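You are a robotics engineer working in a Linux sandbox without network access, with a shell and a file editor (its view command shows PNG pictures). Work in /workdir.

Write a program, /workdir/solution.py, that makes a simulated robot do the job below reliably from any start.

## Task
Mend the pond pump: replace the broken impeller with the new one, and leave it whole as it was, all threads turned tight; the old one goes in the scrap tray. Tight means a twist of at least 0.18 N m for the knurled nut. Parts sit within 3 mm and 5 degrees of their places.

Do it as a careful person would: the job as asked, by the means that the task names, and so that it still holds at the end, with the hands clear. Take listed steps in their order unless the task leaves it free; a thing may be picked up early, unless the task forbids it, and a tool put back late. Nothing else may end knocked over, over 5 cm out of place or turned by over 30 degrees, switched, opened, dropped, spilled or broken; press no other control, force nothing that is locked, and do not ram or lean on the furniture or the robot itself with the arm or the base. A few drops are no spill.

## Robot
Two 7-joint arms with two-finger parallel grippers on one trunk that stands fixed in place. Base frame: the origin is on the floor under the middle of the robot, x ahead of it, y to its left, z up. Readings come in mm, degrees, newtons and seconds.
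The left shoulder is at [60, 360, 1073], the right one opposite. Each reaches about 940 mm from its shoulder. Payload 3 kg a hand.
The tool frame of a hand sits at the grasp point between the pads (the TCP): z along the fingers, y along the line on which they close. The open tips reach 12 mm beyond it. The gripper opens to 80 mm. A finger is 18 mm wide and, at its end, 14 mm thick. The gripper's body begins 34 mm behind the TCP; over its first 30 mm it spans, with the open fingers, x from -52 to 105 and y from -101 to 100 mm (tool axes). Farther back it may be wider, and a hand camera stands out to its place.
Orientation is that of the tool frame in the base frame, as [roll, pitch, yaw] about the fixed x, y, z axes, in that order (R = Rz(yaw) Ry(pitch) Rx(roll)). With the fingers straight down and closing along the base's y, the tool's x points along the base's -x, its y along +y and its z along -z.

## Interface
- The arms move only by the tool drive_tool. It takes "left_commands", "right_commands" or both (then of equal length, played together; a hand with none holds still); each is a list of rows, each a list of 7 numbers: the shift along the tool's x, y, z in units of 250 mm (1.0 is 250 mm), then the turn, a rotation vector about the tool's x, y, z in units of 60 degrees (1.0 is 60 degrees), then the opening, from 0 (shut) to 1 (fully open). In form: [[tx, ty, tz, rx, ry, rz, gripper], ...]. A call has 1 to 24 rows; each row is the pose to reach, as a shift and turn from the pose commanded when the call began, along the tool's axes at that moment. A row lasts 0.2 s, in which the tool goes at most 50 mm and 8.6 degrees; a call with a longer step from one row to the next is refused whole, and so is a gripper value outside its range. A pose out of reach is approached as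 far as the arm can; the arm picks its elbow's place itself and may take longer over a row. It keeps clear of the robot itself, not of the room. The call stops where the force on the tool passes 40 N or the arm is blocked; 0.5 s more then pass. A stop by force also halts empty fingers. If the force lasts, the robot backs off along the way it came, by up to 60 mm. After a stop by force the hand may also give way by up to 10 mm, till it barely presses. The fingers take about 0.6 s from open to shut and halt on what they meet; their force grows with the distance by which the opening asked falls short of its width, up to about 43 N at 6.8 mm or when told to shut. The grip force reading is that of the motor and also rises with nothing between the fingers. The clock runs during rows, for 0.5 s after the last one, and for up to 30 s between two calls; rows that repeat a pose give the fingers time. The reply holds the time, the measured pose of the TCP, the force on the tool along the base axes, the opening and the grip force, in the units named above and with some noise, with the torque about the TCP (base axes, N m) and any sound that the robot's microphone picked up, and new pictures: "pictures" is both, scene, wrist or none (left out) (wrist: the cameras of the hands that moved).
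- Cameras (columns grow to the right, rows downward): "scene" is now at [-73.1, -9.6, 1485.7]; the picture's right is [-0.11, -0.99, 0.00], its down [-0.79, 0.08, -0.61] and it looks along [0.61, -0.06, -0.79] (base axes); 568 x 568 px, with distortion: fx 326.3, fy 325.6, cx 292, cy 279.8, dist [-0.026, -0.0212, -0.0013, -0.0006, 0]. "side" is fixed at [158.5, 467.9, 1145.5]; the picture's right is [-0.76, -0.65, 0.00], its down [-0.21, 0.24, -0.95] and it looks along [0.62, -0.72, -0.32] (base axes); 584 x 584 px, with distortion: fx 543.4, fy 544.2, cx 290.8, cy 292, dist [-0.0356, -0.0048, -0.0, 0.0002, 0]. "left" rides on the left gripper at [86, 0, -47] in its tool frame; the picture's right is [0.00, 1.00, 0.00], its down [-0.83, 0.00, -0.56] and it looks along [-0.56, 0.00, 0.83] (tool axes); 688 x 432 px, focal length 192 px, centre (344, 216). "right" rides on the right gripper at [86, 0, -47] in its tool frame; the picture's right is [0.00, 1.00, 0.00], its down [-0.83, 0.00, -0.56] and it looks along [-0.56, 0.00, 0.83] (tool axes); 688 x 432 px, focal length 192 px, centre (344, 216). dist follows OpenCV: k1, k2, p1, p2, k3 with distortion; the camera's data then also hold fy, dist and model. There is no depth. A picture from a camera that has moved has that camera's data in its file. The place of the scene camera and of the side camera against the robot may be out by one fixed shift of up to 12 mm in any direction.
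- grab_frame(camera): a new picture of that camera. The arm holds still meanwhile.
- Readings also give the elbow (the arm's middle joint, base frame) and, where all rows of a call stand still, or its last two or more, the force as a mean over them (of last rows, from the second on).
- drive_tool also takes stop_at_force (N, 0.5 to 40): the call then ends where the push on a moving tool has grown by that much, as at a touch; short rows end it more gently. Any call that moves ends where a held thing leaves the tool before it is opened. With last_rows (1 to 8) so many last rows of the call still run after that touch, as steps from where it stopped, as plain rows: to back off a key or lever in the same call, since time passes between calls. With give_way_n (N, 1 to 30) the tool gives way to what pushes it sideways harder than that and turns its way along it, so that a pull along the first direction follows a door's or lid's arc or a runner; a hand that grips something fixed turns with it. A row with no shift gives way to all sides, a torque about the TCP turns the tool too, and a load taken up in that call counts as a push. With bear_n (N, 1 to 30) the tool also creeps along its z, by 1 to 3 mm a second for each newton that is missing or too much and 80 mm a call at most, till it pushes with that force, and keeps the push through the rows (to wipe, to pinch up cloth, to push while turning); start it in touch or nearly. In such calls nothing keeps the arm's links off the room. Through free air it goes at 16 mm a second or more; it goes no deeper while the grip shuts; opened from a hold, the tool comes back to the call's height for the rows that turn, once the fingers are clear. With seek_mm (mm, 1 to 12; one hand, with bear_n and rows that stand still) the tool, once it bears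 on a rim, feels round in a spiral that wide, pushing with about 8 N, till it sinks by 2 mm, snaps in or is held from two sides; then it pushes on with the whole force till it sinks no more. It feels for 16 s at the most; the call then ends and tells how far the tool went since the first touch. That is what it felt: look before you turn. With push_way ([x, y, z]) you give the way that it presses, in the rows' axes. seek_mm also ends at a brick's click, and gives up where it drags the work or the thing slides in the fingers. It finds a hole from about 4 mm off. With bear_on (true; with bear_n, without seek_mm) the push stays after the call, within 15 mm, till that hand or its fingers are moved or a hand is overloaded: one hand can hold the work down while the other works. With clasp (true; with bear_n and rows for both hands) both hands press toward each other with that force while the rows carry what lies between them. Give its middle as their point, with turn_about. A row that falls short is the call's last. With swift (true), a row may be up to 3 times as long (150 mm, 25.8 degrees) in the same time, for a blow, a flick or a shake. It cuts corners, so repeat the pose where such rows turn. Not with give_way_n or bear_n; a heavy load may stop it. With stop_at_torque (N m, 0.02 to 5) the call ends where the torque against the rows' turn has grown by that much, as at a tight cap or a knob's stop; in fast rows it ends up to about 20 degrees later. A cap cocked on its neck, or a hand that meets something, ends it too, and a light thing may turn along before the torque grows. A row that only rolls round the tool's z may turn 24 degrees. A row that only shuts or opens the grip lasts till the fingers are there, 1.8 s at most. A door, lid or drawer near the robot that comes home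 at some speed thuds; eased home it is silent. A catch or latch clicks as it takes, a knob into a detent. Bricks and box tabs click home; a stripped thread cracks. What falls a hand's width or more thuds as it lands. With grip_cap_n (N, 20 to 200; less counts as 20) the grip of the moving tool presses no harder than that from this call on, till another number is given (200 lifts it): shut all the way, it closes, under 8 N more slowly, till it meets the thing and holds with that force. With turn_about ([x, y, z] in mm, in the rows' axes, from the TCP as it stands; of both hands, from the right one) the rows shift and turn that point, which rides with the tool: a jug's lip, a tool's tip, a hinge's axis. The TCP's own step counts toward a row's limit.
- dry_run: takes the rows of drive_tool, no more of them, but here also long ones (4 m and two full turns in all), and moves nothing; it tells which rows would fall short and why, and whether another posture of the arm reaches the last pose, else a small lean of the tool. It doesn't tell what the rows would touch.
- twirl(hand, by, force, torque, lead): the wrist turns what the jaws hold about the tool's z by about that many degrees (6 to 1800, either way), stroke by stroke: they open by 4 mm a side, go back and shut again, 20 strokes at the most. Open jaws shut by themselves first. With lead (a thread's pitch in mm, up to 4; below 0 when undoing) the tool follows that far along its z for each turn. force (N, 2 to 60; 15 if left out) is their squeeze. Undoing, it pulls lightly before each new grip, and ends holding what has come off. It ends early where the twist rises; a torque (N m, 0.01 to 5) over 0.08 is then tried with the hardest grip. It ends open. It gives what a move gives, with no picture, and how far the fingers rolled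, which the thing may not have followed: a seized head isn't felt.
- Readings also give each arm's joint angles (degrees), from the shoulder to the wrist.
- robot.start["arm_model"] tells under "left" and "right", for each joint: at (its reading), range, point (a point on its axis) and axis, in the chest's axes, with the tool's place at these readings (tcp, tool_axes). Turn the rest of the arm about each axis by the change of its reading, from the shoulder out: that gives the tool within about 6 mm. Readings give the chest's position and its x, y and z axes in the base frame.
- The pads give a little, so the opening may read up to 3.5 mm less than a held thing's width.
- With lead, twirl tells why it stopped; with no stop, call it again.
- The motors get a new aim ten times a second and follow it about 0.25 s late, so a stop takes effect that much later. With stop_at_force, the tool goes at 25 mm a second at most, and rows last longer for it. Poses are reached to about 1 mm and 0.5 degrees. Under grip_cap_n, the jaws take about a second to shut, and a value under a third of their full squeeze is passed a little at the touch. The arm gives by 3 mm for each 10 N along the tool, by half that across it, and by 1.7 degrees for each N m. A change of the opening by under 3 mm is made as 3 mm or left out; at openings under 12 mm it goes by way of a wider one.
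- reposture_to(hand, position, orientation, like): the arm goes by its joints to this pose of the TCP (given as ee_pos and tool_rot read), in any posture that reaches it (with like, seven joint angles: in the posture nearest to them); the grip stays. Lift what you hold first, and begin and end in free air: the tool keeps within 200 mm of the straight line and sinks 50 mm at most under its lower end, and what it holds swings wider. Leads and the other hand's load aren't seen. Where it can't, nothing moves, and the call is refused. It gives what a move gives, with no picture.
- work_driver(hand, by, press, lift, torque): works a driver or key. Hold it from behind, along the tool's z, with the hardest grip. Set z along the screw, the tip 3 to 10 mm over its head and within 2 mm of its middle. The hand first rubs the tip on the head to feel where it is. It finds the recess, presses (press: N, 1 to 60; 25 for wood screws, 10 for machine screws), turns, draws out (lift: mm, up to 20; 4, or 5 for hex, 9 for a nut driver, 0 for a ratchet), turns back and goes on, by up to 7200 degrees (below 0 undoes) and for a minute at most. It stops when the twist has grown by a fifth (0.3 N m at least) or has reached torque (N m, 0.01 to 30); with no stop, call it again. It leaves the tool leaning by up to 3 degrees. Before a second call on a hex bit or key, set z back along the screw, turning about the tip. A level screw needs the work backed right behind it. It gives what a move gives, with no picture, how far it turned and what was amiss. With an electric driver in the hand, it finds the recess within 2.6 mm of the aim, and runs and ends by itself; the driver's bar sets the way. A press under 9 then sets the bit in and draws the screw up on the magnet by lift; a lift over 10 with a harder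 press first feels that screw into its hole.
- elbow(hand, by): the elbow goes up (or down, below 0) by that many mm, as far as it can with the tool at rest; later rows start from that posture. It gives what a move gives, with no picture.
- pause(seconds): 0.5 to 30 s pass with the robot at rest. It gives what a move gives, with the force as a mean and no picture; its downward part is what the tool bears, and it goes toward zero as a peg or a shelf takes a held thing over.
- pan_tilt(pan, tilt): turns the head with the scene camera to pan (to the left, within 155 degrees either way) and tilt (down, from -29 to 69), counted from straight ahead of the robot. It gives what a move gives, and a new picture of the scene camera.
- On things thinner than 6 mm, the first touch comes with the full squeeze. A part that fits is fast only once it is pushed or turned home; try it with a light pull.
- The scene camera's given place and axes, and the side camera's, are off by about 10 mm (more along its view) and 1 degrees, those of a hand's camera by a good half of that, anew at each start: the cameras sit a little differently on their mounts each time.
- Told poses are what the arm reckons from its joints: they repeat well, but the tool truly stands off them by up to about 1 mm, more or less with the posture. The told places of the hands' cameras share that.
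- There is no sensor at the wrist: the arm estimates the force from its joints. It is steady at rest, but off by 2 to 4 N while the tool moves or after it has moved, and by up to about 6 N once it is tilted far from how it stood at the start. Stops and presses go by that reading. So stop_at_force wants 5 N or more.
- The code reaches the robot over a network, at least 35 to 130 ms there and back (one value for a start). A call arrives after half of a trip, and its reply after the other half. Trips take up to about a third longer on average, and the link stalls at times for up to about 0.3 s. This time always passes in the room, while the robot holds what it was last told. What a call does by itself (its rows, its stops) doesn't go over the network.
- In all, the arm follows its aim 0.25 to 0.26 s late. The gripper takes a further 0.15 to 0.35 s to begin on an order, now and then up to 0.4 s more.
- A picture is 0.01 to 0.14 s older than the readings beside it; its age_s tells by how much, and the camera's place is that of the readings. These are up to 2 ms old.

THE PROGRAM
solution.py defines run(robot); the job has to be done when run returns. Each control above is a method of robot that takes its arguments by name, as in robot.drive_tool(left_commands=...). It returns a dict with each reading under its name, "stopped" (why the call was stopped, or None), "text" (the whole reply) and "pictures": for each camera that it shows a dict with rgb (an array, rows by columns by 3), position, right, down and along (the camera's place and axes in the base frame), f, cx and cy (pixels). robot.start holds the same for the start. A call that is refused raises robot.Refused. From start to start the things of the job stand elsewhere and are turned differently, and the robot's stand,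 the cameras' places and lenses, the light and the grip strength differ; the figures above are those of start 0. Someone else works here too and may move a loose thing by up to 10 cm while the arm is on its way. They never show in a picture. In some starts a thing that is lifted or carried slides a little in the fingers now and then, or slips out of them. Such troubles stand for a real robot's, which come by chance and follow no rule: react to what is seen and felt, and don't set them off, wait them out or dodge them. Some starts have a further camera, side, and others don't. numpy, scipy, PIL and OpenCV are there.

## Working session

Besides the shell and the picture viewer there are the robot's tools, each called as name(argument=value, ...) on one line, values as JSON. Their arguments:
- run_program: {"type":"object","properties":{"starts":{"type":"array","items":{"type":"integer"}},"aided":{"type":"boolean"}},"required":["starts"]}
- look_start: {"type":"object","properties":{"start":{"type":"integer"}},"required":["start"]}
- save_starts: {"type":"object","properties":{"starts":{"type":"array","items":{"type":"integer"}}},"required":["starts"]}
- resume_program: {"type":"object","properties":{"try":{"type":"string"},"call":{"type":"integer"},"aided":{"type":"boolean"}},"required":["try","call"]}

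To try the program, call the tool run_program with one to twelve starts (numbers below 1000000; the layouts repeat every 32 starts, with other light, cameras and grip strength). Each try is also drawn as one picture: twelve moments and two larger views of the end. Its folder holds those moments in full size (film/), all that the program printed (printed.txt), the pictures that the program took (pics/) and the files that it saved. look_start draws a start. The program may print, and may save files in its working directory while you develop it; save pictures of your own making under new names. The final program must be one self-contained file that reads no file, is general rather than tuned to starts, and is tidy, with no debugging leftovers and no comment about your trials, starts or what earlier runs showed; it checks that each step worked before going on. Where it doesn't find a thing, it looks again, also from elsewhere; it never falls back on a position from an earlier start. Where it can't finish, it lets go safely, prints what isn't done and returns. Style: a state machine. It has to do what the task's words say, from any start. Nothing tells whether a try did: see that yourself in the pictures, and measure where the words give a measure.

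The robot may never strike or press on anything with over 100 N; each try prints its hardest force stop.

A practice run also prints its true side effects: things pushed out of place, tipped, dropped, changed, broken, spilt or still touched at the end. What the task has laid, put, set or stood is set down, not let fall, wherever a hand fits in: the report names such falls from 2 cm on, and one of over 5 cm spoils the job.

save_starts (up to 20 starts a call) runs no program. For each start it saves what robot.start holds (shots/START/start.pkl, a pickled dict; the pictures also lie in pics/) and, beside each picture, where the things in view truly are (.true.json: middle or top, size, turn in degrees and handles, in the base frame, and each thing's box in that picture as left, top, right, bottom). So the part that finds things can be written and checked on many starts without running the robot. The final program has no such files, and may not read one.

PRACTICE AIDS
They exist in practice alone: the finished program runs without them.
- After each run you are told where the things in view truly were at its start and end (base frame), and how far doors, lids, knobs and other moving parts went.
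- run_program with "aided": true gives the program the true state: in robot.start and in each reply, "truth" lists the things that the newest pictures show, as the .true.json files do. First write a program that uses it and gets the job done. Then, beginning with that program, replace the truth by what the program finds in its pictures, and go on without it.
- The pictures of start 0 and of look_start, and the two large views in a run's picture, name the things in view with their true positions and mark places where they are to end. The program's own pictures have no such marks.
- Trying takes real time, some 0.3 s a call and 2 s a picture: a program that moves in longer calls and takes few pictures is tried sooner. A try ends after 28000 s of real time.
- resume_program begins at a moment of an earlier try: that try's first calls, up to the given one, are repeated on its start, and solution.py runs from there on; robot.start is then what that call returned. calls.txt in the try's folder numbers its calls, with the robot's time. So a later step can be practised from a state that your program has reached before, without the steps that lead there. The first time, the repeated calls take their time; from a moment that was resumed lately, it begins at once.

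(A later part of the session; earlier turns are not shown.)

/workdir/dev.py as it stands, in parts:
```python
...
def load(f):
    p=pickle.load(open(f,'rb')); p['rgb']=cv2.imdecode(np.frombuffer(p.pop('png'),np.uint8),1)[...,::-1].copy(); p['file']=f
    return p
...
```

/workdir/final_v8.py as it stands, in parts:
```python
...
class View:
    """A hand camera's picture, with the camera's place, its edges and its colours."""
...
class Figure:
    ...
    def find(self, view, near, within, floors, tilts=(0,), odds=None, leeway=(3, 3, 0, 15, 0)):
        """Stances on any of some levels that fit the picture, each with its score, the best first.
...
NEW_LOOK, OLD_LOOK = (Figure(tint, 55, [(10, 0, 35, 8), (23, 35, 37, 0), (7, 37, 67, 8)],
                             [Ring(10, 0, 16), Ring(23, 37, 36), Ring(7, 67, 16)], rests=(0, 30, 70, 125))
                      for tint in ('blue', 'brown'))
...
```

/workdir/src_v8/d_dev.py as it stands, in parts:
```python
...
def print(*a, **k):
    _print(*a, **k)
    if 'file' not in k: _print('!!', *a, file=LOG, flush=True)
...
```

```bash
cd /workdir && sed -n 215,375p runs/038_start4003/calls.txt | cut -c1-150 | head -60; cat mont.py; cat src/d_dev.py
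```

```text
215 529.9 s drive_tool
216 532.2 s drive_tool
217 534.5 s drive_tool
218 547.7 s drive_tool
219 550.2 s drive_tool
220 552.7 s drive_tool
221 567.2 s drive_tool
222 569.2 s drive_tool
223 570.6 s drive_tool
224 572.5 s drive_tool
225 573.8 s drive_tool
226 574.7 s drive_tool
227 575.9 s drive_tool
228 577.9 s drive_tool
229 580.2 s drive_tool
230 593.6 s drive_tool
231 595.9 s drive_tool
232 598.4 s drive_tool
233 610.2 s drive_tool
234 612.7 s drive_tool
235 615.2 s drive_tool
236 622.3 s drive_tool
237 624.8 s drive_tool
238 627.3 s drive_tool
239 638.7 s drive_tool
240 641.0 s drive_tool
241 657.3 s drive_tool
242 659.8 s drive_tool
243 662.1 s drive_tool
244 677.4 s drive_tool
245 679.8 s drive_tool
246 681.2 s drive_tool
247 683.2 s drive_tool
248 684.5 s drive_tool
249 685.9 s drive_tool
250 687.1 s drive_tool
251 689.5 s drive_tool
252 691.8 s drive_tool
253 705.3 s drive_tool
254 707.6 s drive_tool
255 709.9 s drive_tool
256 724.8 s drive_tool
257 726.9 s drive_tool
258 728.3 s drive_tool
259 730.3 s drive_tool
260 731.8 s drive_tool
261 733.3 s drive_tool
262 734.5 s drive_tool
263 736.6 s drive_tool
264 738.9 s drive_tool
265 751.4 s drive_tool
266 753.9 s drive_tool
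267 756.2 s drive_tool
268 769.6 s drive_tool
269 771.8 s drive_tool
270 773.1 s drive_tool
271 775.2 s drive_tool
272 776.2 s drive_tool
273 777.4 s drive_tool
274 779.3 s drive_tool
import sys,cv2,numpy as np
# mont.py out cols scale files...   (file may be path:x0,y0,x1,y1)
out,cols,sc=sys.argv[1],int(sys.argv[2]),float(sys.argv[3]); ims=[]
for f in sys.argv[4:]:
    box=None
    if ':' in f: f,box=f.split(':'); box=list(map(int,box.split(',')))
    im=cv2.imread(f)
    if box: im=im[box[1]:box[3],box[0]:box[2]]
    im=cv2.resize(im,None,fx=sc,fy=sc,interpolation=cv2.INTER_CUBIC if sc>1 else cv2.INTER_AREA)
    cv2.putText(im,f.split('/')[-1][:-4],(3,14),0,0.5,(0,255,255),1); ims.append(im)
H=max(i.shape[0] for i in ims);W=max(i.shape[1] for i in ims)
rows=(len(ims)+cols-1)//cols
g=np.zeros((rows*H,cols*W,3),np.uint8)
for k,i in enumerate(ims): g[k//cols*H:k//cols*H+i.shape[0],k%cols*W:k%cols*W+i.shape[1]]=i
cv2.imwrite(out,g)


# ================= development harness
import pickle, sys, traceback, time
np.set_printoptions(precision=1, suppress=True, linewidth=220)
LOG = open('log.txt', 'w')
def log(*a): print(*a, file=LOG, flush=True)
_print = print
def print(*a, **k):
    _print(*a, **k)
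    if 'file' not in k: _print('!!', *a, file=LOG, flush=True)
class D: n = 0; seen = {}; truth = []; known = {}; calls = 0; job = None; cpu = time.process_time(); target = None
def _stack():
    names = []; f = sys._getframe(2)
    while f and f.f_code.co_name != 'run':
        if f.f_code.co_name not in ('play', 'go', 'call', '_call', 'wrapper', '<listcomp>', '<lambda>'): names.append(f.f_code.co_name)
        f = f.f_back
    return names[::-1]
def _state(j):
    idx = lambda x, l: None if x is None else l.index(x)
    return dict(parts=[{k: v for k, v in vars(q).items() if k not in ('shape', 'figure')} for q in j.parts],
                arms=[{k: v for k, v in vars(a).items() if k not in ('robot', 'reply')} for a in j.arms],
                job={k: v for k, v in vars(j).items() if k in ('tray', 'pump', 'home', 'bench', 'stud_turn', 'home_turn', 'bumps', 'held_foot')},
                fitter=idx(j.fitter, j.arms), arm=idx(j.arm, j.arms), held=idx(j.held, j.parts), tight=[idx(n, j.parts) for n in j.tight])
_call0 = Arm.call
def _call(s, control, **k):
    D.calls += 1; cpu = time.process_time() - D.cpu
    try: out = _call0(s, control, **k)
    except Exception as e:
        log(D.calls, 'REFUSED', control, str(e)[:300], '.'.join(_stack()), k if control != 'drive_tool' else ''); raise
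    r = s.reply; st = _stack()
    ex = [x[:130] for x in r['text'].split('\n') if not x.startswith(('left_', 'right_', 'time_s', 'chest', 'head pan', 'pictures')) and 'joints allow' not in x]
    if control == 'reposture_to': ex.append(f"q {s.reading('joint angles')}")
    if s.side == 'right' and s.reading('elbow')[1] < -400: ex.append(f"elbow {s.reading('elbow')}")
    if cpu > 2: ex.append(f'cpu {cpu:.1f}')
    log(D.calls, f"{r['time_s']:.0f}s", s.side[0], '.'.join(st), s.pose, 'F', s.reading('contact_force'), 'T', s.reading('wrist_torque')[2], 'g', s.gap, *ex)
    if s.side in (r.get('pictures') or {}):
        p = dict(r['pictures'][s.side]); p['png'] = cv2.imencode('.png', np.asarray(p.pop('rgb'))[..., ::-1])[1].tobytes()
        p.update(cam=s.side, tag='.'.join(st), truth=r.get('truth'), mount=s.mount, call=D.calls, read={k: v for k, v in r.items() if k not in ('pictures', 'truth', 'arm_model')},
                 state=_state(D.job), target=D.target)
        D.n += 1; pickle.dump(p, open(f'v{D.n:03d}.pkl', 'wb'))
        D.truth = t = r.get('truth') or []
        new = [f"{x['name']} {[int(v) for v in x['centre']]} y{x['yaw']:.0f} t{x.get('tilt')}" for x in t if 'centre' in x and D.seen.get(str(x['centre']) + x['name']) != (x['yaw'], x.get('tilt'))]
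        log('     pic', D.n, '; '.join(new))
        for x in t:
            if 'centre' in x: D.seen[str(x['centre']) + x['name']] = (x['yaw'], x.get('tilt'))
            D.known[x['name']] = x
    D.cpu = time.process_time()
    return out
Arm.call = _call
def _trace(cls, name, show=lambda s, a, out: out):
    f = getattr(cls, name)
    def wrapper(s, *a, **k):
        if a and isinstance(a[0], Part): D.target = D.job.parts.index(a[0])
        out = f(s, *a, **k); v = show(s, a, out)
        log('     =', name, getattr(a[0], 'name', '') if a else '', v if not isinstance(v, float) else round(v, 2)); return out
    setattr(cls, name, wrapper)
for _n in ('feel_top', 'free_spot', 'final_twist'): _trace(Job, _n)
for _n in ('sight', 'locate'): _trace(Job, _n, lambda s, a, o: f'{a[0].where} {a[0].stance}')
_trace(Job, 'examine', lambda s, a, o: f'{o} {a[0].where} {a[0].stance}')
_trace(Job, 'plan_move', lambda s, a, o: f'cost {o.cost:.0f} grip {o.grip} leave {o.leave} stance {o.stance}')
_trace(Job, 'look_at_pump', lambda s, a, o: f'{s.pump} {s.stud_turn:.1f}')
_trace(Job, 'look_at_tray', lambda s, a, o: f'{s.tray}')
_trace(Job, 'plan_places', lambda s, a, o: f'bench {s.bench} tray {s.tray}')
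_trace(Job, 'calibrate', lambda s, a, o: f'{np.round(s.arm.mount, 2).tolist()} {s.pump}')
for _n in ('find', 'hunt'): _trace(Figure, _n, lambda s, a, o: s.tint + ' ' + ' '.join(f'{c:.2f}{t}' for c, t in o[:3]))
def _checkpoint(name):
    f = getattr(Job, name)
    def wrapper(s):
        log('=====', name, 'after call', D.calls)
        if s.table is not None and not hasattr(D, 'table'): D.table = 1; pickle.dump(vars(s.table), open('table.pkl', 'wb'))
        pickle.dump(_state(s), open(f's{D.calls:04d}_{name}.pkl', 'wb'))
        return f(s)
    setattr(Job, name, wrapper)
for _s in list(State)[:-1]: _checkpoint(_s.name.lower())
def run(robot):
    D.job = Job(robot)
    try: D.job.run()
    except Exception: print(traceback.format_exc())
```

```bash
cd /workdir && P=runs/038_start4003/pics; ls $P/*.png | sed 's/.*\///' | tr '\n' ' '; f=$(ls $P/*_right.png | awk -F/ '{n=substr($NF,1,3)+0; if(n>=229 && n<=264) print $0":144,100,544,400"}'); python3 mont.py /tmp/m.png 5 0.9 $f
```

```text
000_left.png 000_right.png 000_scene.png 000_side.png 002_right.png 005_left.png 009_right.png 010_right.png 012_right.png 013_right.png 015_right.png 016_right.png 017_right.png 019_right.png 020_right.png 022_right.png 024_right.png 025_right.png 027_right.png 041_right.png 042_right.png 054_right.png 055_right.png 056_right.png 108_right.png 109_right.png 159_right.png 160_right.png 207_right.png 218_right.png 219_right.png 229_right.png 230_right.png 231_right.png 232_right.png 234_right.png 235_right.png 236_right.png 243_right.png 244_right.png 245_right.png 246_right.png 247_right.png 249_right.png 250_right.png 256_right.png 258_right.png 259_right.png 260_right.png 261_right.png 262_right.png 264_right.png 270_right.png 271_right.png 272_right.png 273_right.png 274_right.png 276_right.png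 277_right.png 278_right.png 279_right.png 280_right.png 281_right.png 282_right.png 284_right.png 285_right.png 286_right.png 287_right.png 288_right.png 290_right.png 296_right.png 297_right.png 298_right.png 299_right.png 300_right.png 301_right.png 303_right.png 309_right.png 310_right.png 311_right.png 312_right.png 313_right.png 314_right.png 316_right.png 327_right.png 331_left.png 332_left.png 333_left.png 334_left.png 335_left.png 338_left.png 346_left.png 347_left.png 348_left.png 352_right.png 354_right.png 355_right.png 356_right.png 370_right.png 371_right.png 372_right.png 373_right.png 387_right.png 388_right.png 389_right.png 390_right.png 399_right.png 463_right.png 464_right.png 465_right.png 466_right.png 476_right.png 539_right.png 540_right.png 541_right.png 542_right.png 553_right.png 609_right.png 610_right.png 619_right.png 620_right.png 621_right.png 623_right.png 624_right.png 
```

View /tmp/m.png

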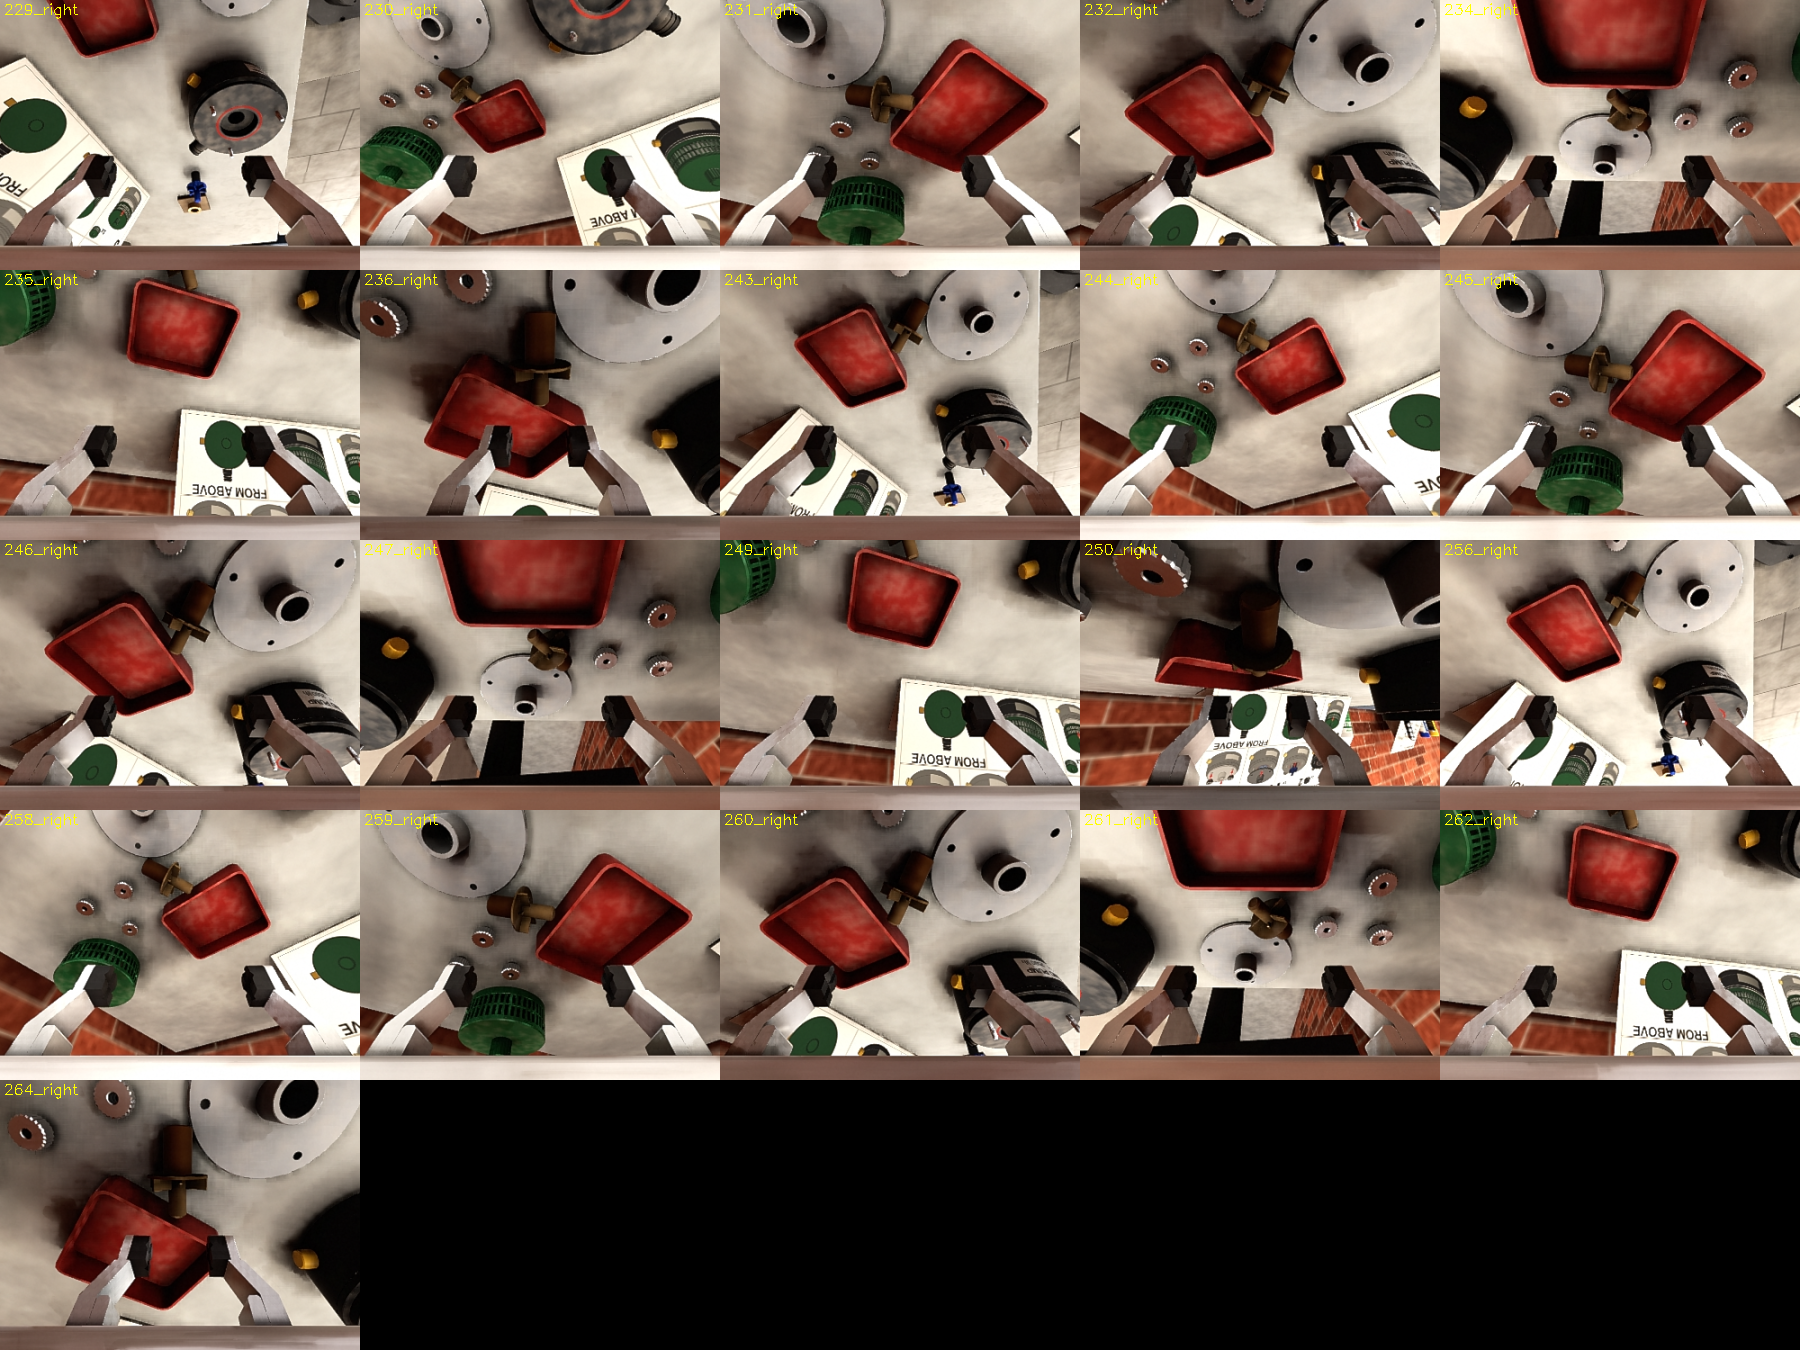

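```bash
cd /workdir && P=runs/038_start4009/pics; ls $P/*.png | sed 's/.*\///' | tr '\n' ' '; f=$(ls $P/*_*.png | awk -F/ '{n=substr($NF,1,3)+0; if(n>=215 && n<=290) print $0":144,100,544,400"}'); python3 mont.py /tmp/m.png 6 0.7 $f; sed -n 1,140p src/b_vision.py
```

```text
000_left.png 000_right.png 000_scene.png 000_side.png 002_left.png 004_right.png 009_left.png 010_left.png 012_left.png 014_left.png 016_left.png 017_left.png 018_left.png 020_left.png 021_left.png 023_left.png 025_left.png 026_left.png 027_left.png 040_left.png 042_left.png 053_left.png 054_left.png 055_left.png 107_left.png 108_left.png 157_left.png 158_left.png 205_left.png 216_left.png 230_right.png 231_right.png 233_right.png 234_right.png 235_right.png 236_right.png 237_right.png 240_right.png 241_right.png 243_right.png 244_right.png 245_right.png 246_right.png 248_right.png 258_right.png 263_left.png 271_left.png 272_left.png 273_left.png 274_left.png 276_left.png 277_left.png 278_left.png 293_left.png 294_left.png 295_left.png 296_left.png 309_left.png 311_left.png 312_left.png 313_left.png 325_left.png 390_left.png 391_left.png 392_left.png 393_left.png 406_left.png 470_left.png 471_left.png 472_left.png 473_left.png 486_left.png 541_left.png 542_left.png 552_left.png 553_left.png 554_left.png 555_left.png 556_left.png 

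# ---------------------------------------------------------------- seeing

SCATTER = np.random.default_rng(0).normal(size=(120, 5))
TUMBLE = np.random.default_rng(0).uniform(size=(6000, 5))


def blur(image, sigma):
    return cv2.GaussianBlur(image, (0, 0), sigma)


def sample(image, pixels):
    """An image's values at pixels of any array shape; zero outside it."""
    flat = pixels.reshape(-1, 2).astype(np.float32)
    block = np.resize(flat, (len(flat) // 1024 + 1, 1024, 2))
    values = cv2.remap(image, block, None, cv2.INTER_LINEAR)
    return values.reshape(block.size // 2, -1)[:len(flat)].reshape(pixels.shape[:-1] + image.shape[2:])


class View:
    """A hand camera's picture, with the camera's place, its edges and its colours."""

    FINGER_TIPS = np.array([0.0, 31.0, 92.0])   # in the camera's told axes

    def __init__(self, picture, mount=None):
        self.focal = picture['f']
        self.centre = np.array([picture['cx'], picture['cy']]) - 0.5
        self.told_place = np.array(picture['position'], float)
        axes = np.stack([picture['right'], picture['down'], picture['along']], 1)
        self.told_axes = Rotation.from_matrix(axes)
        self.remount(np.zeros(6) if mount is None else mount)

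        rgb = blur(np.asarray(picture['rgb'], np.float32), 0.8)
        low, high = np.percentile(rgb.min(2), (75, 92))
        self.rgb = rgb / rgb[(rgb.min(2) >= low) & (rgb.min(2) <= high)].mean(0)
        shades = np.sqrt(self.rgb + 0.15)
        crisp = 1.3 * shades - 0.9 * blur(shades, 3)   # soft shadows are no edges
        self.down, self.right = np.gradient(crisp, axis=(0, 1))
        xx, yy, xy = [(a * b).mean(2) for a, b in
                      ((self.right, self.right), (self.down, self.down), (self.right, self.down))]
        self.grain = 2.5 * np.sqrt(np.percentile(xx + yy, 35))
        self.busy = np.sqrt(blur(xx + yy, 1.5))
        strength = self.busy ** 2 + self.grain ** 2
        # edges by their doubled angle, whichever side is the darker, and by their signed slope
        self.edges = np.dstack([(xx - yy) / strength, 2 * xy / strength,
                                self.right.mean(2) / np.sqrt(strength), self.down.mean(2) / np.sqrt(strength)])
        self.soft_edges = blur(self.edges, 1.3)

    def remount(self, mount):
        """Allow for the camera's shift and turn on its mount."""
        self.place = self.told_place + self.told_axes.apply(mount[:3])
        self.axes = (self.told_axes * Rotation.from_rotvec(mount[3:], degrees=True)).as_matrix()
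        self.last_row = self.pixel(self.told_place + self.told_axes.apply(self.FINGER_TIPS))[1]

    def pixel(self, points):
        local = (points - self.place) @ self.axes
        return local[..., :2] / np.maximum(local[..., 2:], 1.0) * self.focal + self.centre

    def ground(self, pixels, z):
        """Where the rays through pixels meet the level z."""
        ray = joined((pixels - self.centre) / self.focal, 1.0) @ self.axes.T
        return self.place[:2] + ray[..., :2] * (z - self.place[2]) / np.minimum(ray[..., 2:], -1e-3)

    def tinted(self, tint):
        """Mask of the pixels that have a named look."""
        red, green, blue = colours = np.moveaxis(blur(self.rgb, 1.0) + 0.04, 2, 0)
        darkest, brightest = colours.min(0), colours.max(0)
        return {'green': ndimage.grey_closing((green > 1.25 * red) & (green > 1.15 * blue), 51),
                'blue': (blue > 1.7 * red) & (blue > 1.45 * green),
                'red': (red > 1.9 * green) & (red > 1.9 * blue),
                'brown': (red > 1.5 * blue) & (green > 1.15 * blue) & (red > green) & (red < 2.2 * green),
                'bare': (self.busy < 0.03) & (darkest > 0.4) & (brightest < 1.4 * darkest),
                'dark': (np.maximum(red, green) < 0.4),
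                'grey': (blur(red - 1.6 * blue, 3) < 0) & (blur(blue, 3) > 0.14),
                'glinting': (ndimage.maximum_filter(self.busy, 9) > 0.025) & (blur(blue, 3) > 0.14)}[tint]


@dataclass(frozen=True)
class Ring:
    """A circular edge of a figure."""
    radius: float
    height: float
    samples: int
    darker: int = 0    # 1 for a hole, which is darker inside than outside
    faint: float = 0   # the angle to either side of its near point where it is unclear while it stands upright


class Figure:
    """How a round thing looks, and the means to find it in pictures.

    Its stance is x, y, z of the middle of its underside, the bearing that
    its axis tilts toward, and that tilt.
    """

    def __init__(self, tint, anchor, drums, rings, rests=(0,), ribs=0, colour=None):
        self.tint, self.anchor = tint, anchor   # its look at this height on its axis
        self.colour = colour or tint            # its look there from a side where it mirrors nothing
        self.drums = drums                      # radius, bottom, top, samples on each flank
        self.rests = rests                      # tilts at which it can lie on a level top
        points = []                             # radius, bearing, height, darker inside, faint, flank
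        for ring in rings:
            angles = np.linspace(-180, 180, 2 * ring.samples + 1)[1::2]
            points += [(ring.radius, angle, ring.height, ring.darker, abs(angle) < ring.faint, 0) for angle in angles]
        for radius, bottom, top, samples in drums:
            for height in np.linspace(bottom, top, samples + 2)[1:-1]:
                points += [(radius, 0, height, 0, 0, flank) for flank in (-1, 1)]
        for flank in np.linspace(-0.6, 0.6, ribs):   # the last drum may be ribbed
            points.append((drums[-1][0], 0, np.mean(drums[-1][1:3]), 0, 0, flank))
        self.radius, self.angle, self.height, self.darker, self.faint, self.flank = np.array(points, float).T
        self.rib = self.flank % 1 != 0

    def middle(self, stance):
        return stance[..., :3] + self.anchor * axis_of(stance)

    def about(self, middle, turn, tilt):
        """Its stance with its middle at a point."""
        return drawn_back(joined(middle, turn, tilt), -self.anchor)

    def rest_height(self, tilt):
        cos, sin = cos_sin(tilt)
        return np.max([radius * abs(sin) - z * cos for radius, *ends, _ in self.drums for z in ends], 0)

    def outline(self, view, stance):
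        """Pixels on its edges, their outward normals, and which of them are in sight."""
        foot, axis = stance[..., None, :3], axis_of(stance)[..., None, :]
        eye_up = ((view.place - foot) * axis).sum(-1)
        front = view.place - foot - eye_up[..., None] * axis
        eye_out = norm(front) + 1e-6
        front = front / eye_out[..., None]
        side = np.cross(axis, front)
        angle = np.radians(self.angle) + self.flank * np.arccos(np.minimum(self.radius / eye_out, 1))
        cos, sin = np.cos(angle), np.sin(angle)
        outward = cos[..., None] * front + sin[..., None] * side
        points = foot + self.radius[:, None] * outward + self.height[:, None] * axis
        pixels = view.pixel(points)
        along = view.pixel(points + np.where(self.flank[:, None], axis, np.cross(axis, outward))) - pixels
        normals = along[..., ::-1] * (1, -1) / (norm(along)[..., None] + 1e-9)
        normals *= np.sign(((view.pixel(points + outward) - pixels) * normals).sum(-1, keepdims=True))
```

View /tmp/m.png

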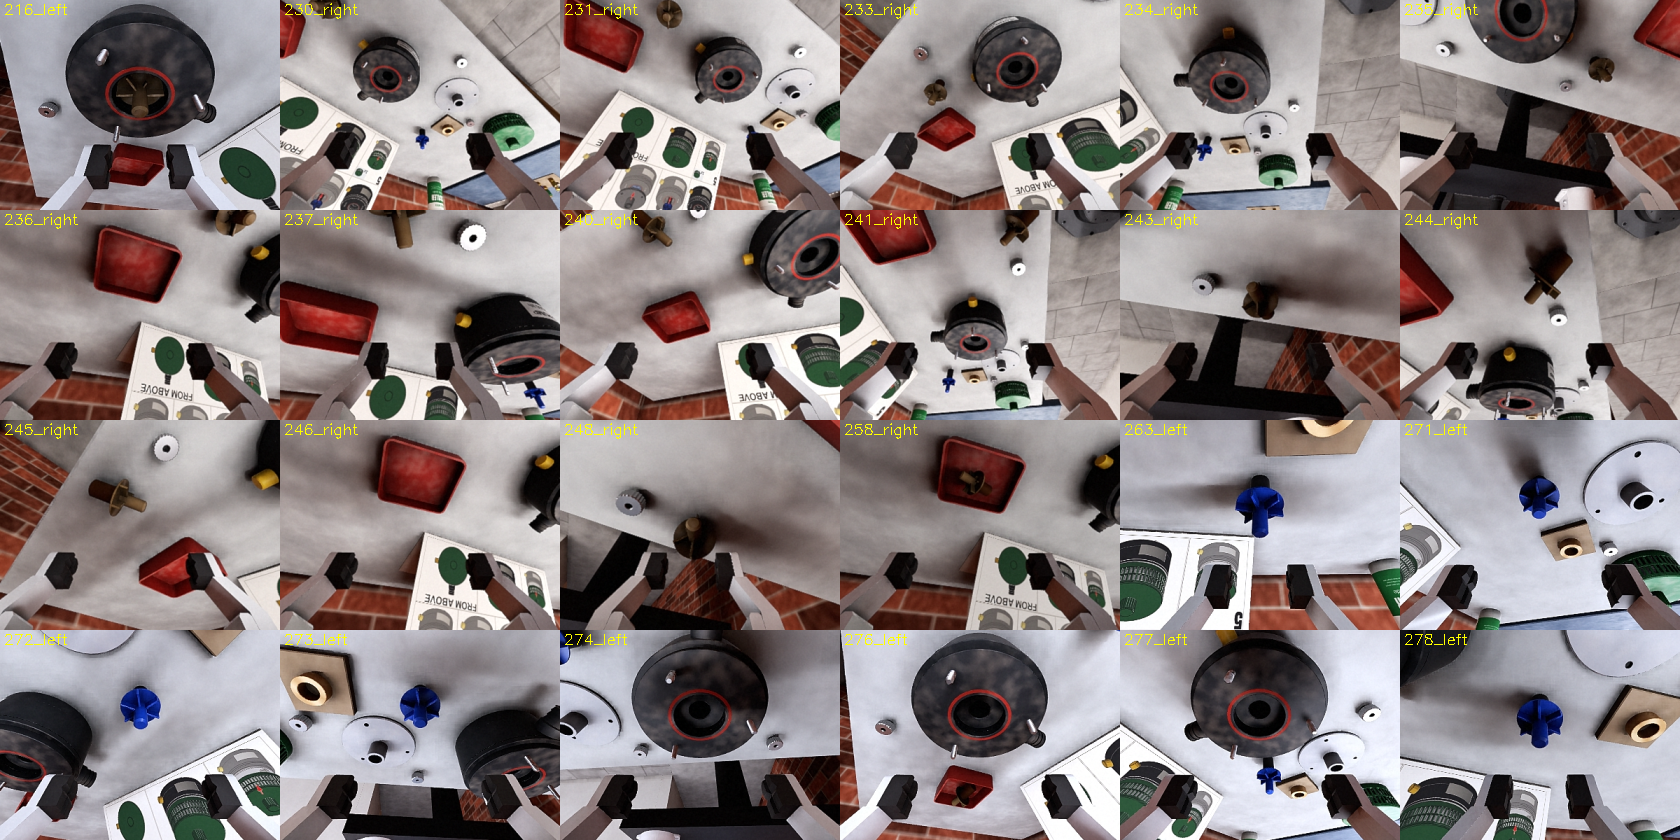

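```bash
cd /workdir && P=runs/038_start4009/pics; python3 mont.py /tmp/m.png 3 2.5 $P/230_right.png:150,20,390,200 $P/231_right.png:190,30,430,210 $P/233_right.png:170,140,410,320 $P/235_right.png:310,110,550,290 $P/236_right.png:360,20,600,200 $P/237_right.png:220,0,460,180; sed -n 214,238p runs/038_start4009/calls.txt; sed -n 290,453p src/b_vision.py
```

```text
214 538.9 s drive_tool
215 540.5 s drive_tool
216 541.6 s drive_tool
217 544.8 s drive_tool
218 545.8 s drive_tool
219 547.0 s drive_tool
220 549.5 s drive_tool
221 553.2 s drive_tool
222 555.5 s reposture_to
223 557.9 s reposture_to
224 561.2 s drive_tool
225 562.7 s drive_tool
226 564.7 s drive_tool
227 566.1 s drive_tool
228 568.7 s drive_tool
229 571.9 s drive_tool
230 573.2 s drive_tool
231 574.4 s drive_tool
232 576.8 s drive_tool
233 579.2 s drive_tool
234 581.6 s drive_tool
235 598.0 s drive_tool
236 600.6 s drive_tool
237 603.0 s drive_tool
238 606.0 s drive_tool
    return turns[scores.argmax()], scores.max()


def find_mount(figure, sightings, stance, doubt):
    """A camera's shift and turn on its mount, from views of one upright thing and its stance in each.

    The thing truly has the given stance, give or take `doubt` sideways.
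    """
    views, stances = zip(*sightings)
    start = np.r_[np.zeros(6), stance]
    leeway, change = np.array([5, 5, 8, 0.6, 0.6, 0.6, doubt, doubt, 0, 0, 0]), np.zeros(11)

    def misfits(change):
        numbers = start + change * leeway
        for view in views:
            view.remount(numbers[:6])
        return figure.misfits(views, numbers[6:], matches)

    for _ in range(3):
        matches = [figure.match(view, seen, 2.5) for view, seen in zip(views, stances)]
        change = solve(misfits, change, rounds=5)
        misfits(change)
        stances = [(start + change * leeway)[6:]] * len(views)
    if np.mean([figure.score(view, stances[0]) for view in views]) < 0.5:
        raise Setback('the views of the pump do not agree')
    return (change * leeway)[:6], stances[0]


class TableMap:
    """Where the table top is, and where it is bare."""

    CELL = 4.0
    GRID = np.stack(np.meshgrid(np.arange(250, 1100, CELL), np.arange(-900, 1000, CELL)), -1)

    def __init__(self, view, pump):
        patches, _ = ndimage.label(self.from_above(view, 'bare', TABLE))
        nearby = patches[(norm(self.GRID - pump) < 220) & (patches > 0)]
        if len(nearby) < 1500:
            raise Setback('the table is not to be seen')
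        bare = (patches == np.bincount(nearby).argmax()).astype(np.uint8)
        top = cv2.fillConvexPoly(np.zeros_like(bare), cv2.convexHull(cv2.findNonZero(bare)), 1)
        self.room = self.CELL * ndimage.distance_transform_edt(bare)
        self.inland = self.CELL * (ndimage.distance_transform_edt(top) - ndimage.distance_transform_edt(1 - top))

    def add(self, view):
        """Take in the wide bare patches that a further view shows close by."""
        close = norm(self.GRID - view.place[:2]) < 1.5 * (view.place[2] - TABLE)
        patches, _ = ndimage.label(self.from_above(view, 'bare', TABLE) & close & (self.inland > 0))
        wide = (patches > 0) & (np.bincount(patches.ravel())[patches] > 1000)
        self.room = self.CELL * ndimage.distance_transform_edt(wide | (self.room > 0))

    def from_above(self, view, tint, z):
        mask = view.tinted(tint)[:int(view.last_row)].astype(np.float32)
        return sample(mask, view.pixel(joined(self.GRID, z))) > 0.5

    def at(self, layer, xy):
        return sample(layer, (xy - self.GRID[0, 0]) / self.CELL)

    def ashore(self, xy):
        """The place next to xy that is away from the table's edges, where walls may be."""
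        places = self.GRID[self.inland > 50]
        return xy if self.at(self.inland, xy) > 50 else places[norm(places - xy).argmin()]

    def find_tray(self, view):
        """The middle of the red tray, or None."""
        red = ndimage.binary_closing(self.from_above(view, 'red', TABLE + 18) & (self.inland > 10), iterations=2)
        outlines, _ = cv2.findContours(red.astype(np.uint8), cv2.RETR_EXTERNAL, cv2.CHAIN_APPROX_NONE)
        for outline in sorted(outlines, key=cv2.contourArea, reverse=True):
            middle, sides, _ = cv2.minAreaRect(outline)
            inside = cv2.fillConvexPoly(np.zeros(red.shape, np.uint8), cv2.convexHull(outline), 1)
            if 90 < min(sides) * self.CELL and max(sides) * self.CELL < 210 and red[inside > 0].mean() > 0.5:
                return self.GRID[0, 0] + self.CELL * np.array(middle)
        return None


# ---------------------------------------------------------------- the parts

CAGE_ASKEW = 156   # its tilt when it lies on its knob and the edge of its top
CAGE_LOOK = Figure('green', 45, [(68.7, 0, 50.5, 4), (15.8, 50.5, 74, 4)],
                   [Ring(68.7, 50.5, 90, faint=60), Ring(15.8, 74, 16), Ring(65.3, 0, 6),
                    Ring(68.7, 0, 48, faint=180), Ring(68.7, 12, 60, faint=180)],
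                   rests=(0, 15, 35, 90, CAGE_ASKEW, 180))
COVER_LOOK = Figure('dark', 32, [(63.7, 0, 5.7, 0), (15, 5.7, 32, 3)],
                    [Ring(63.7, 5.7, 60), Ring(15, 32, 16), Ring(10.6, 32, 30, darker=1)], rests=(0, 15, 35))
HOUSING_LOOK = Figure('dark', 70, [(64.1, 0, 69.7, 0)],
                      [Ring(64.1, 69.7, 60), Ring(32.5, 70.4, 50), Ring(28.5, 70.4, 20)])
NUT_LOOK = Figure('glinting', 12, [(7, 0, 7, 2), (12.5, 7, 16.6, 4)],
                  [Ring(12.5, 16.6, 28), Ring(12.5, 7, 16), Ring(7, 0, 12), Ring(7, 7, 12),
                   Ring(3, 17, 16, darker=1), Ring(3, 0, 12, darker=1)],
                  rests=(0, 47, 90, 180), ribs=12, colour='grey')
NEW_LOOK, OLD_LOOK = (Figure(tint, 55, [(10, 0, 35, 8), (23, 35, 37, 0), (7, 37, 67, 8)],
                             [Ring(10, 0, 16), Ring(23, 37, 36), Ring(7, 67, 16)], rests=(0, 30, 70, 125))
                      for tint in ('blue', 'brown'))
STUD_LOOK = Figure('glinting', 8, [(3, 0, 10.4, 6)], [Ring(2.5, 11, 12), Ring(3.5, 0, 12)])
HOLE_LOOK = Figure('dark', 0, [], [Ring(3.7, 0, 16, darker=1)])


@dataclass(frozen=True)
class Shape:
    """Measures for handling a round part; heights count from its underside."""
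    radius: float
    height: float
    grip: float        # height of the TCP in a grip from above
    hold: float        # height of the point to take it by when it lies over
    width: float       # finger gap in a grip
    opening: float     # finger gap for coming and going
    seat: float        # where its underside lies in the whole pump
    lead_in: float     # how far over its seat it first can touch
    tipping: tuple     # the tilts beyond which it falls on its side, and on its head
    span: float = 0    # finger gap that takes it in however it lies, if there is one
    aside: float = 0   # distance of the grip from its axis

    def trouble(self, tilt):
        """The cost of letting it go at a tilt."""
        return 4 * tilt + 300 * np.searchsorted(self.tipping, tilt)


CAGE = Shape(70, 75, 71, 68, 31, 56, TABLE + 62, 42, (55, 115))
CAGE_RIM = replace(CAGE, hold=4, width=2, opening=30, aside=67)   # for taking it when it lies on its head
COVER = Shape(64, 32, 24, 24, 29, 44, DECK, 21, (40,))
NUT = Shape(13, 17, 18, 12, 25, 33, DECK + 6, 11, (25, 108), 37)
IMPELLER = Shape(23, 68, 64, 62, 13, 34, TABLE + 22, 48, (9,), 80)


@dataclass(eq=False)
class Part:
    """What is known of one part."""
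    name: str
    shape: Shape
    figure: Figure
    where: str = 'pump'        # pump, table, hand, tray or lost
    stance: np.ndarray = None
    spot: np.ndarray = None    # the place on the table that is kept free for it

    def __post_init__(self):
        self.stance = np.array([0, 0, self.shape.seat, 0, 0], float)

    def moved_to(self, stance):
        """Take on a measured stance; a nearly plumb axis counts as plumb, and keeps its turn."""
        axis = axis_of(stance)
        tilt = np.degrees(np.arccos(axis[2]))
        plumb = 180.0 * round(tilt / 180)
        attitude = (bearing(axis), tilt) if abs(tilt - plumb) > 6 else (self.stance[3], plumb)
        self.stance = joined(stance[:3], *attitude)

    @property
    def handle(self):
        return CAGE_RIM if self.shape is CAGE and self.stance[4] > CAGE.tipping[1] else self.shape

    @property
    def xy(self):
        return self.figure.middle(self.stance)[:2]

    @property
    def floor(self):
        return self.stance[2] - self.figure.rest_height(self.stance[4])

    def bulk(self, stance):
        """Upright cylinders (x, y, radius, top) that enclose it at a stance."""
        cos, sin = np.abs(cos_sin(stance[4]))
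        for radius, bottom, top, _ in self.figure.drums:
            x, y, z = stance[:3] + (bottom + top) / 2 * axis_of(stance)
            half = (top - bottom) / 2
            yield x, y, np.hypot(radius, half * sin) + 1, z + half * cos + radius * sin + 1
```

View /tmp/m.png

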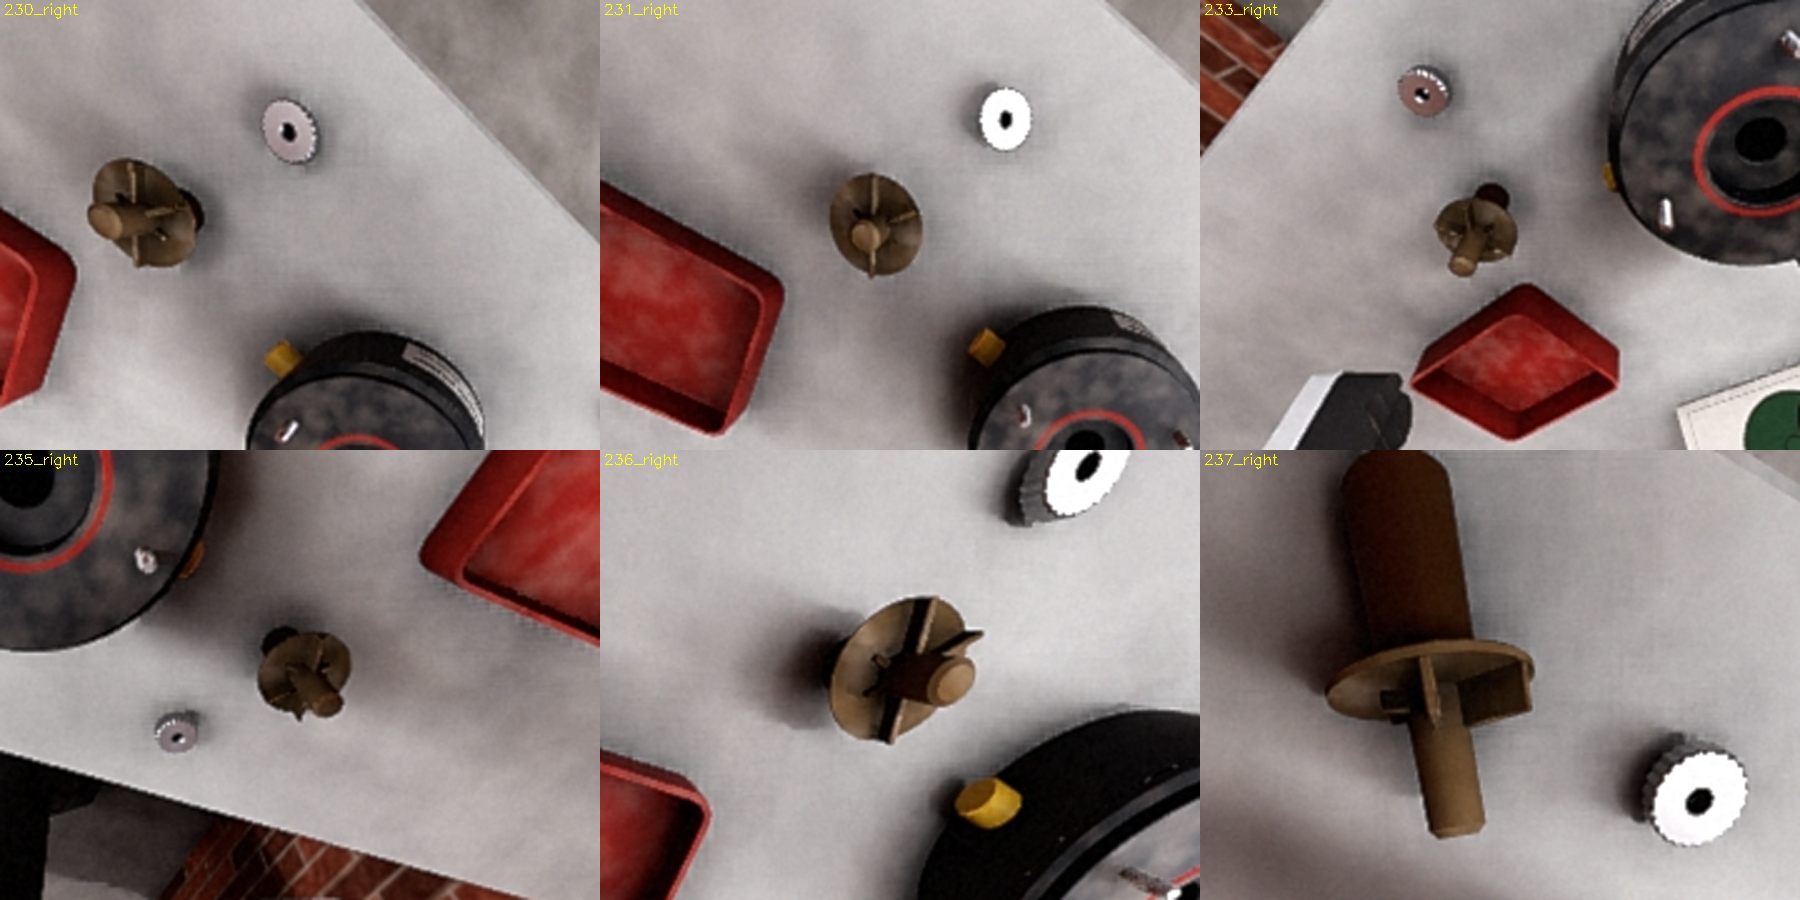

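```bash
cd /workdir && cat runs/038_start4009/pics/237_right.json; cat > /tmp/q.py <<'E'
import json,sys,cv2,numpy as np
sys.path.insert(0,'/workdir')
import final_v8 as S
np.set_printoptions(precision=1,suppress=True)
P='/workdir/runs/038_start4009/pics/'
def view(n):
    d=json.load(open(P+n+'.json')); d['rgb']=cv2.imread(P+n+'.png')[...,::-1]
    return S.View(d),d
for n in ('233_right','236_right','237_right','240_right','244_right','245_right'):
    v,d=view(n)
    tcp=v.told_place+v.told_axes.apply([0,86*0.83-47*0.56,86*0.56+47*0.83])
    f=S.OLD_LOOK.find(v,np.array([700,0]),250,[S.TABLE],S.OLD_LOOK.rests,lambda p,f,e:np.ones(p.shape[:-1]))
    print(n,'tcp',tcp,'cam',v.told_place,[(round(s,2),t) for s,t in f[:1]])
E
python3 /tmp/q.py
```

```text
{"position": [612.2, -51.7, 890.3], "right": [-0.3685, 0.9296, 0.0028], "down": [0.7298, 0.2874, 0.6203], "along": [0.5759, 0.2307, -0.7844], "f": 191.5, "cx": 344.0, "cy": 216.0, "age_s": 0.038}233_right tcp [685.9 100.7 946.4] cam [618.6 154.4 993.4] [(0.83, array([698.5, -25.9, 740. ,   0. ,   0. ]))]
236_right tcp [ 805.4 -117.   931. ] cam [ 723.3 -144.1  977.4] [(0.72, array([702.3, -19.9, 740. ,   0. ,   0. ]))]
237_right tcp [695.3 -18.6 849.9] cam [612.2 -51.7 890.3] [(0.57, array([712.7,  44.6, 784.2,  48.3, 125. ]))]
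240_right tcp [699.6 -18.8 939.5] cam [619.6  13.  986.6] [(0.55, array([ 461.4, -180.9,  749.6,   19.5,   70. ]))]
244_right tcp [640.4 -49.8 850.5] cam [ 615.3 -132.6  896.9] [(0.63, array([602.6, -72.8, 749.6,  29.8,  70. ]))]
245_right tcp [643.6 -50.8 849.8] cam [584.5  12.1 896.6] [(0.52, array([543.2, -98.1, 784.2, 227.3, 125. ]))]
```

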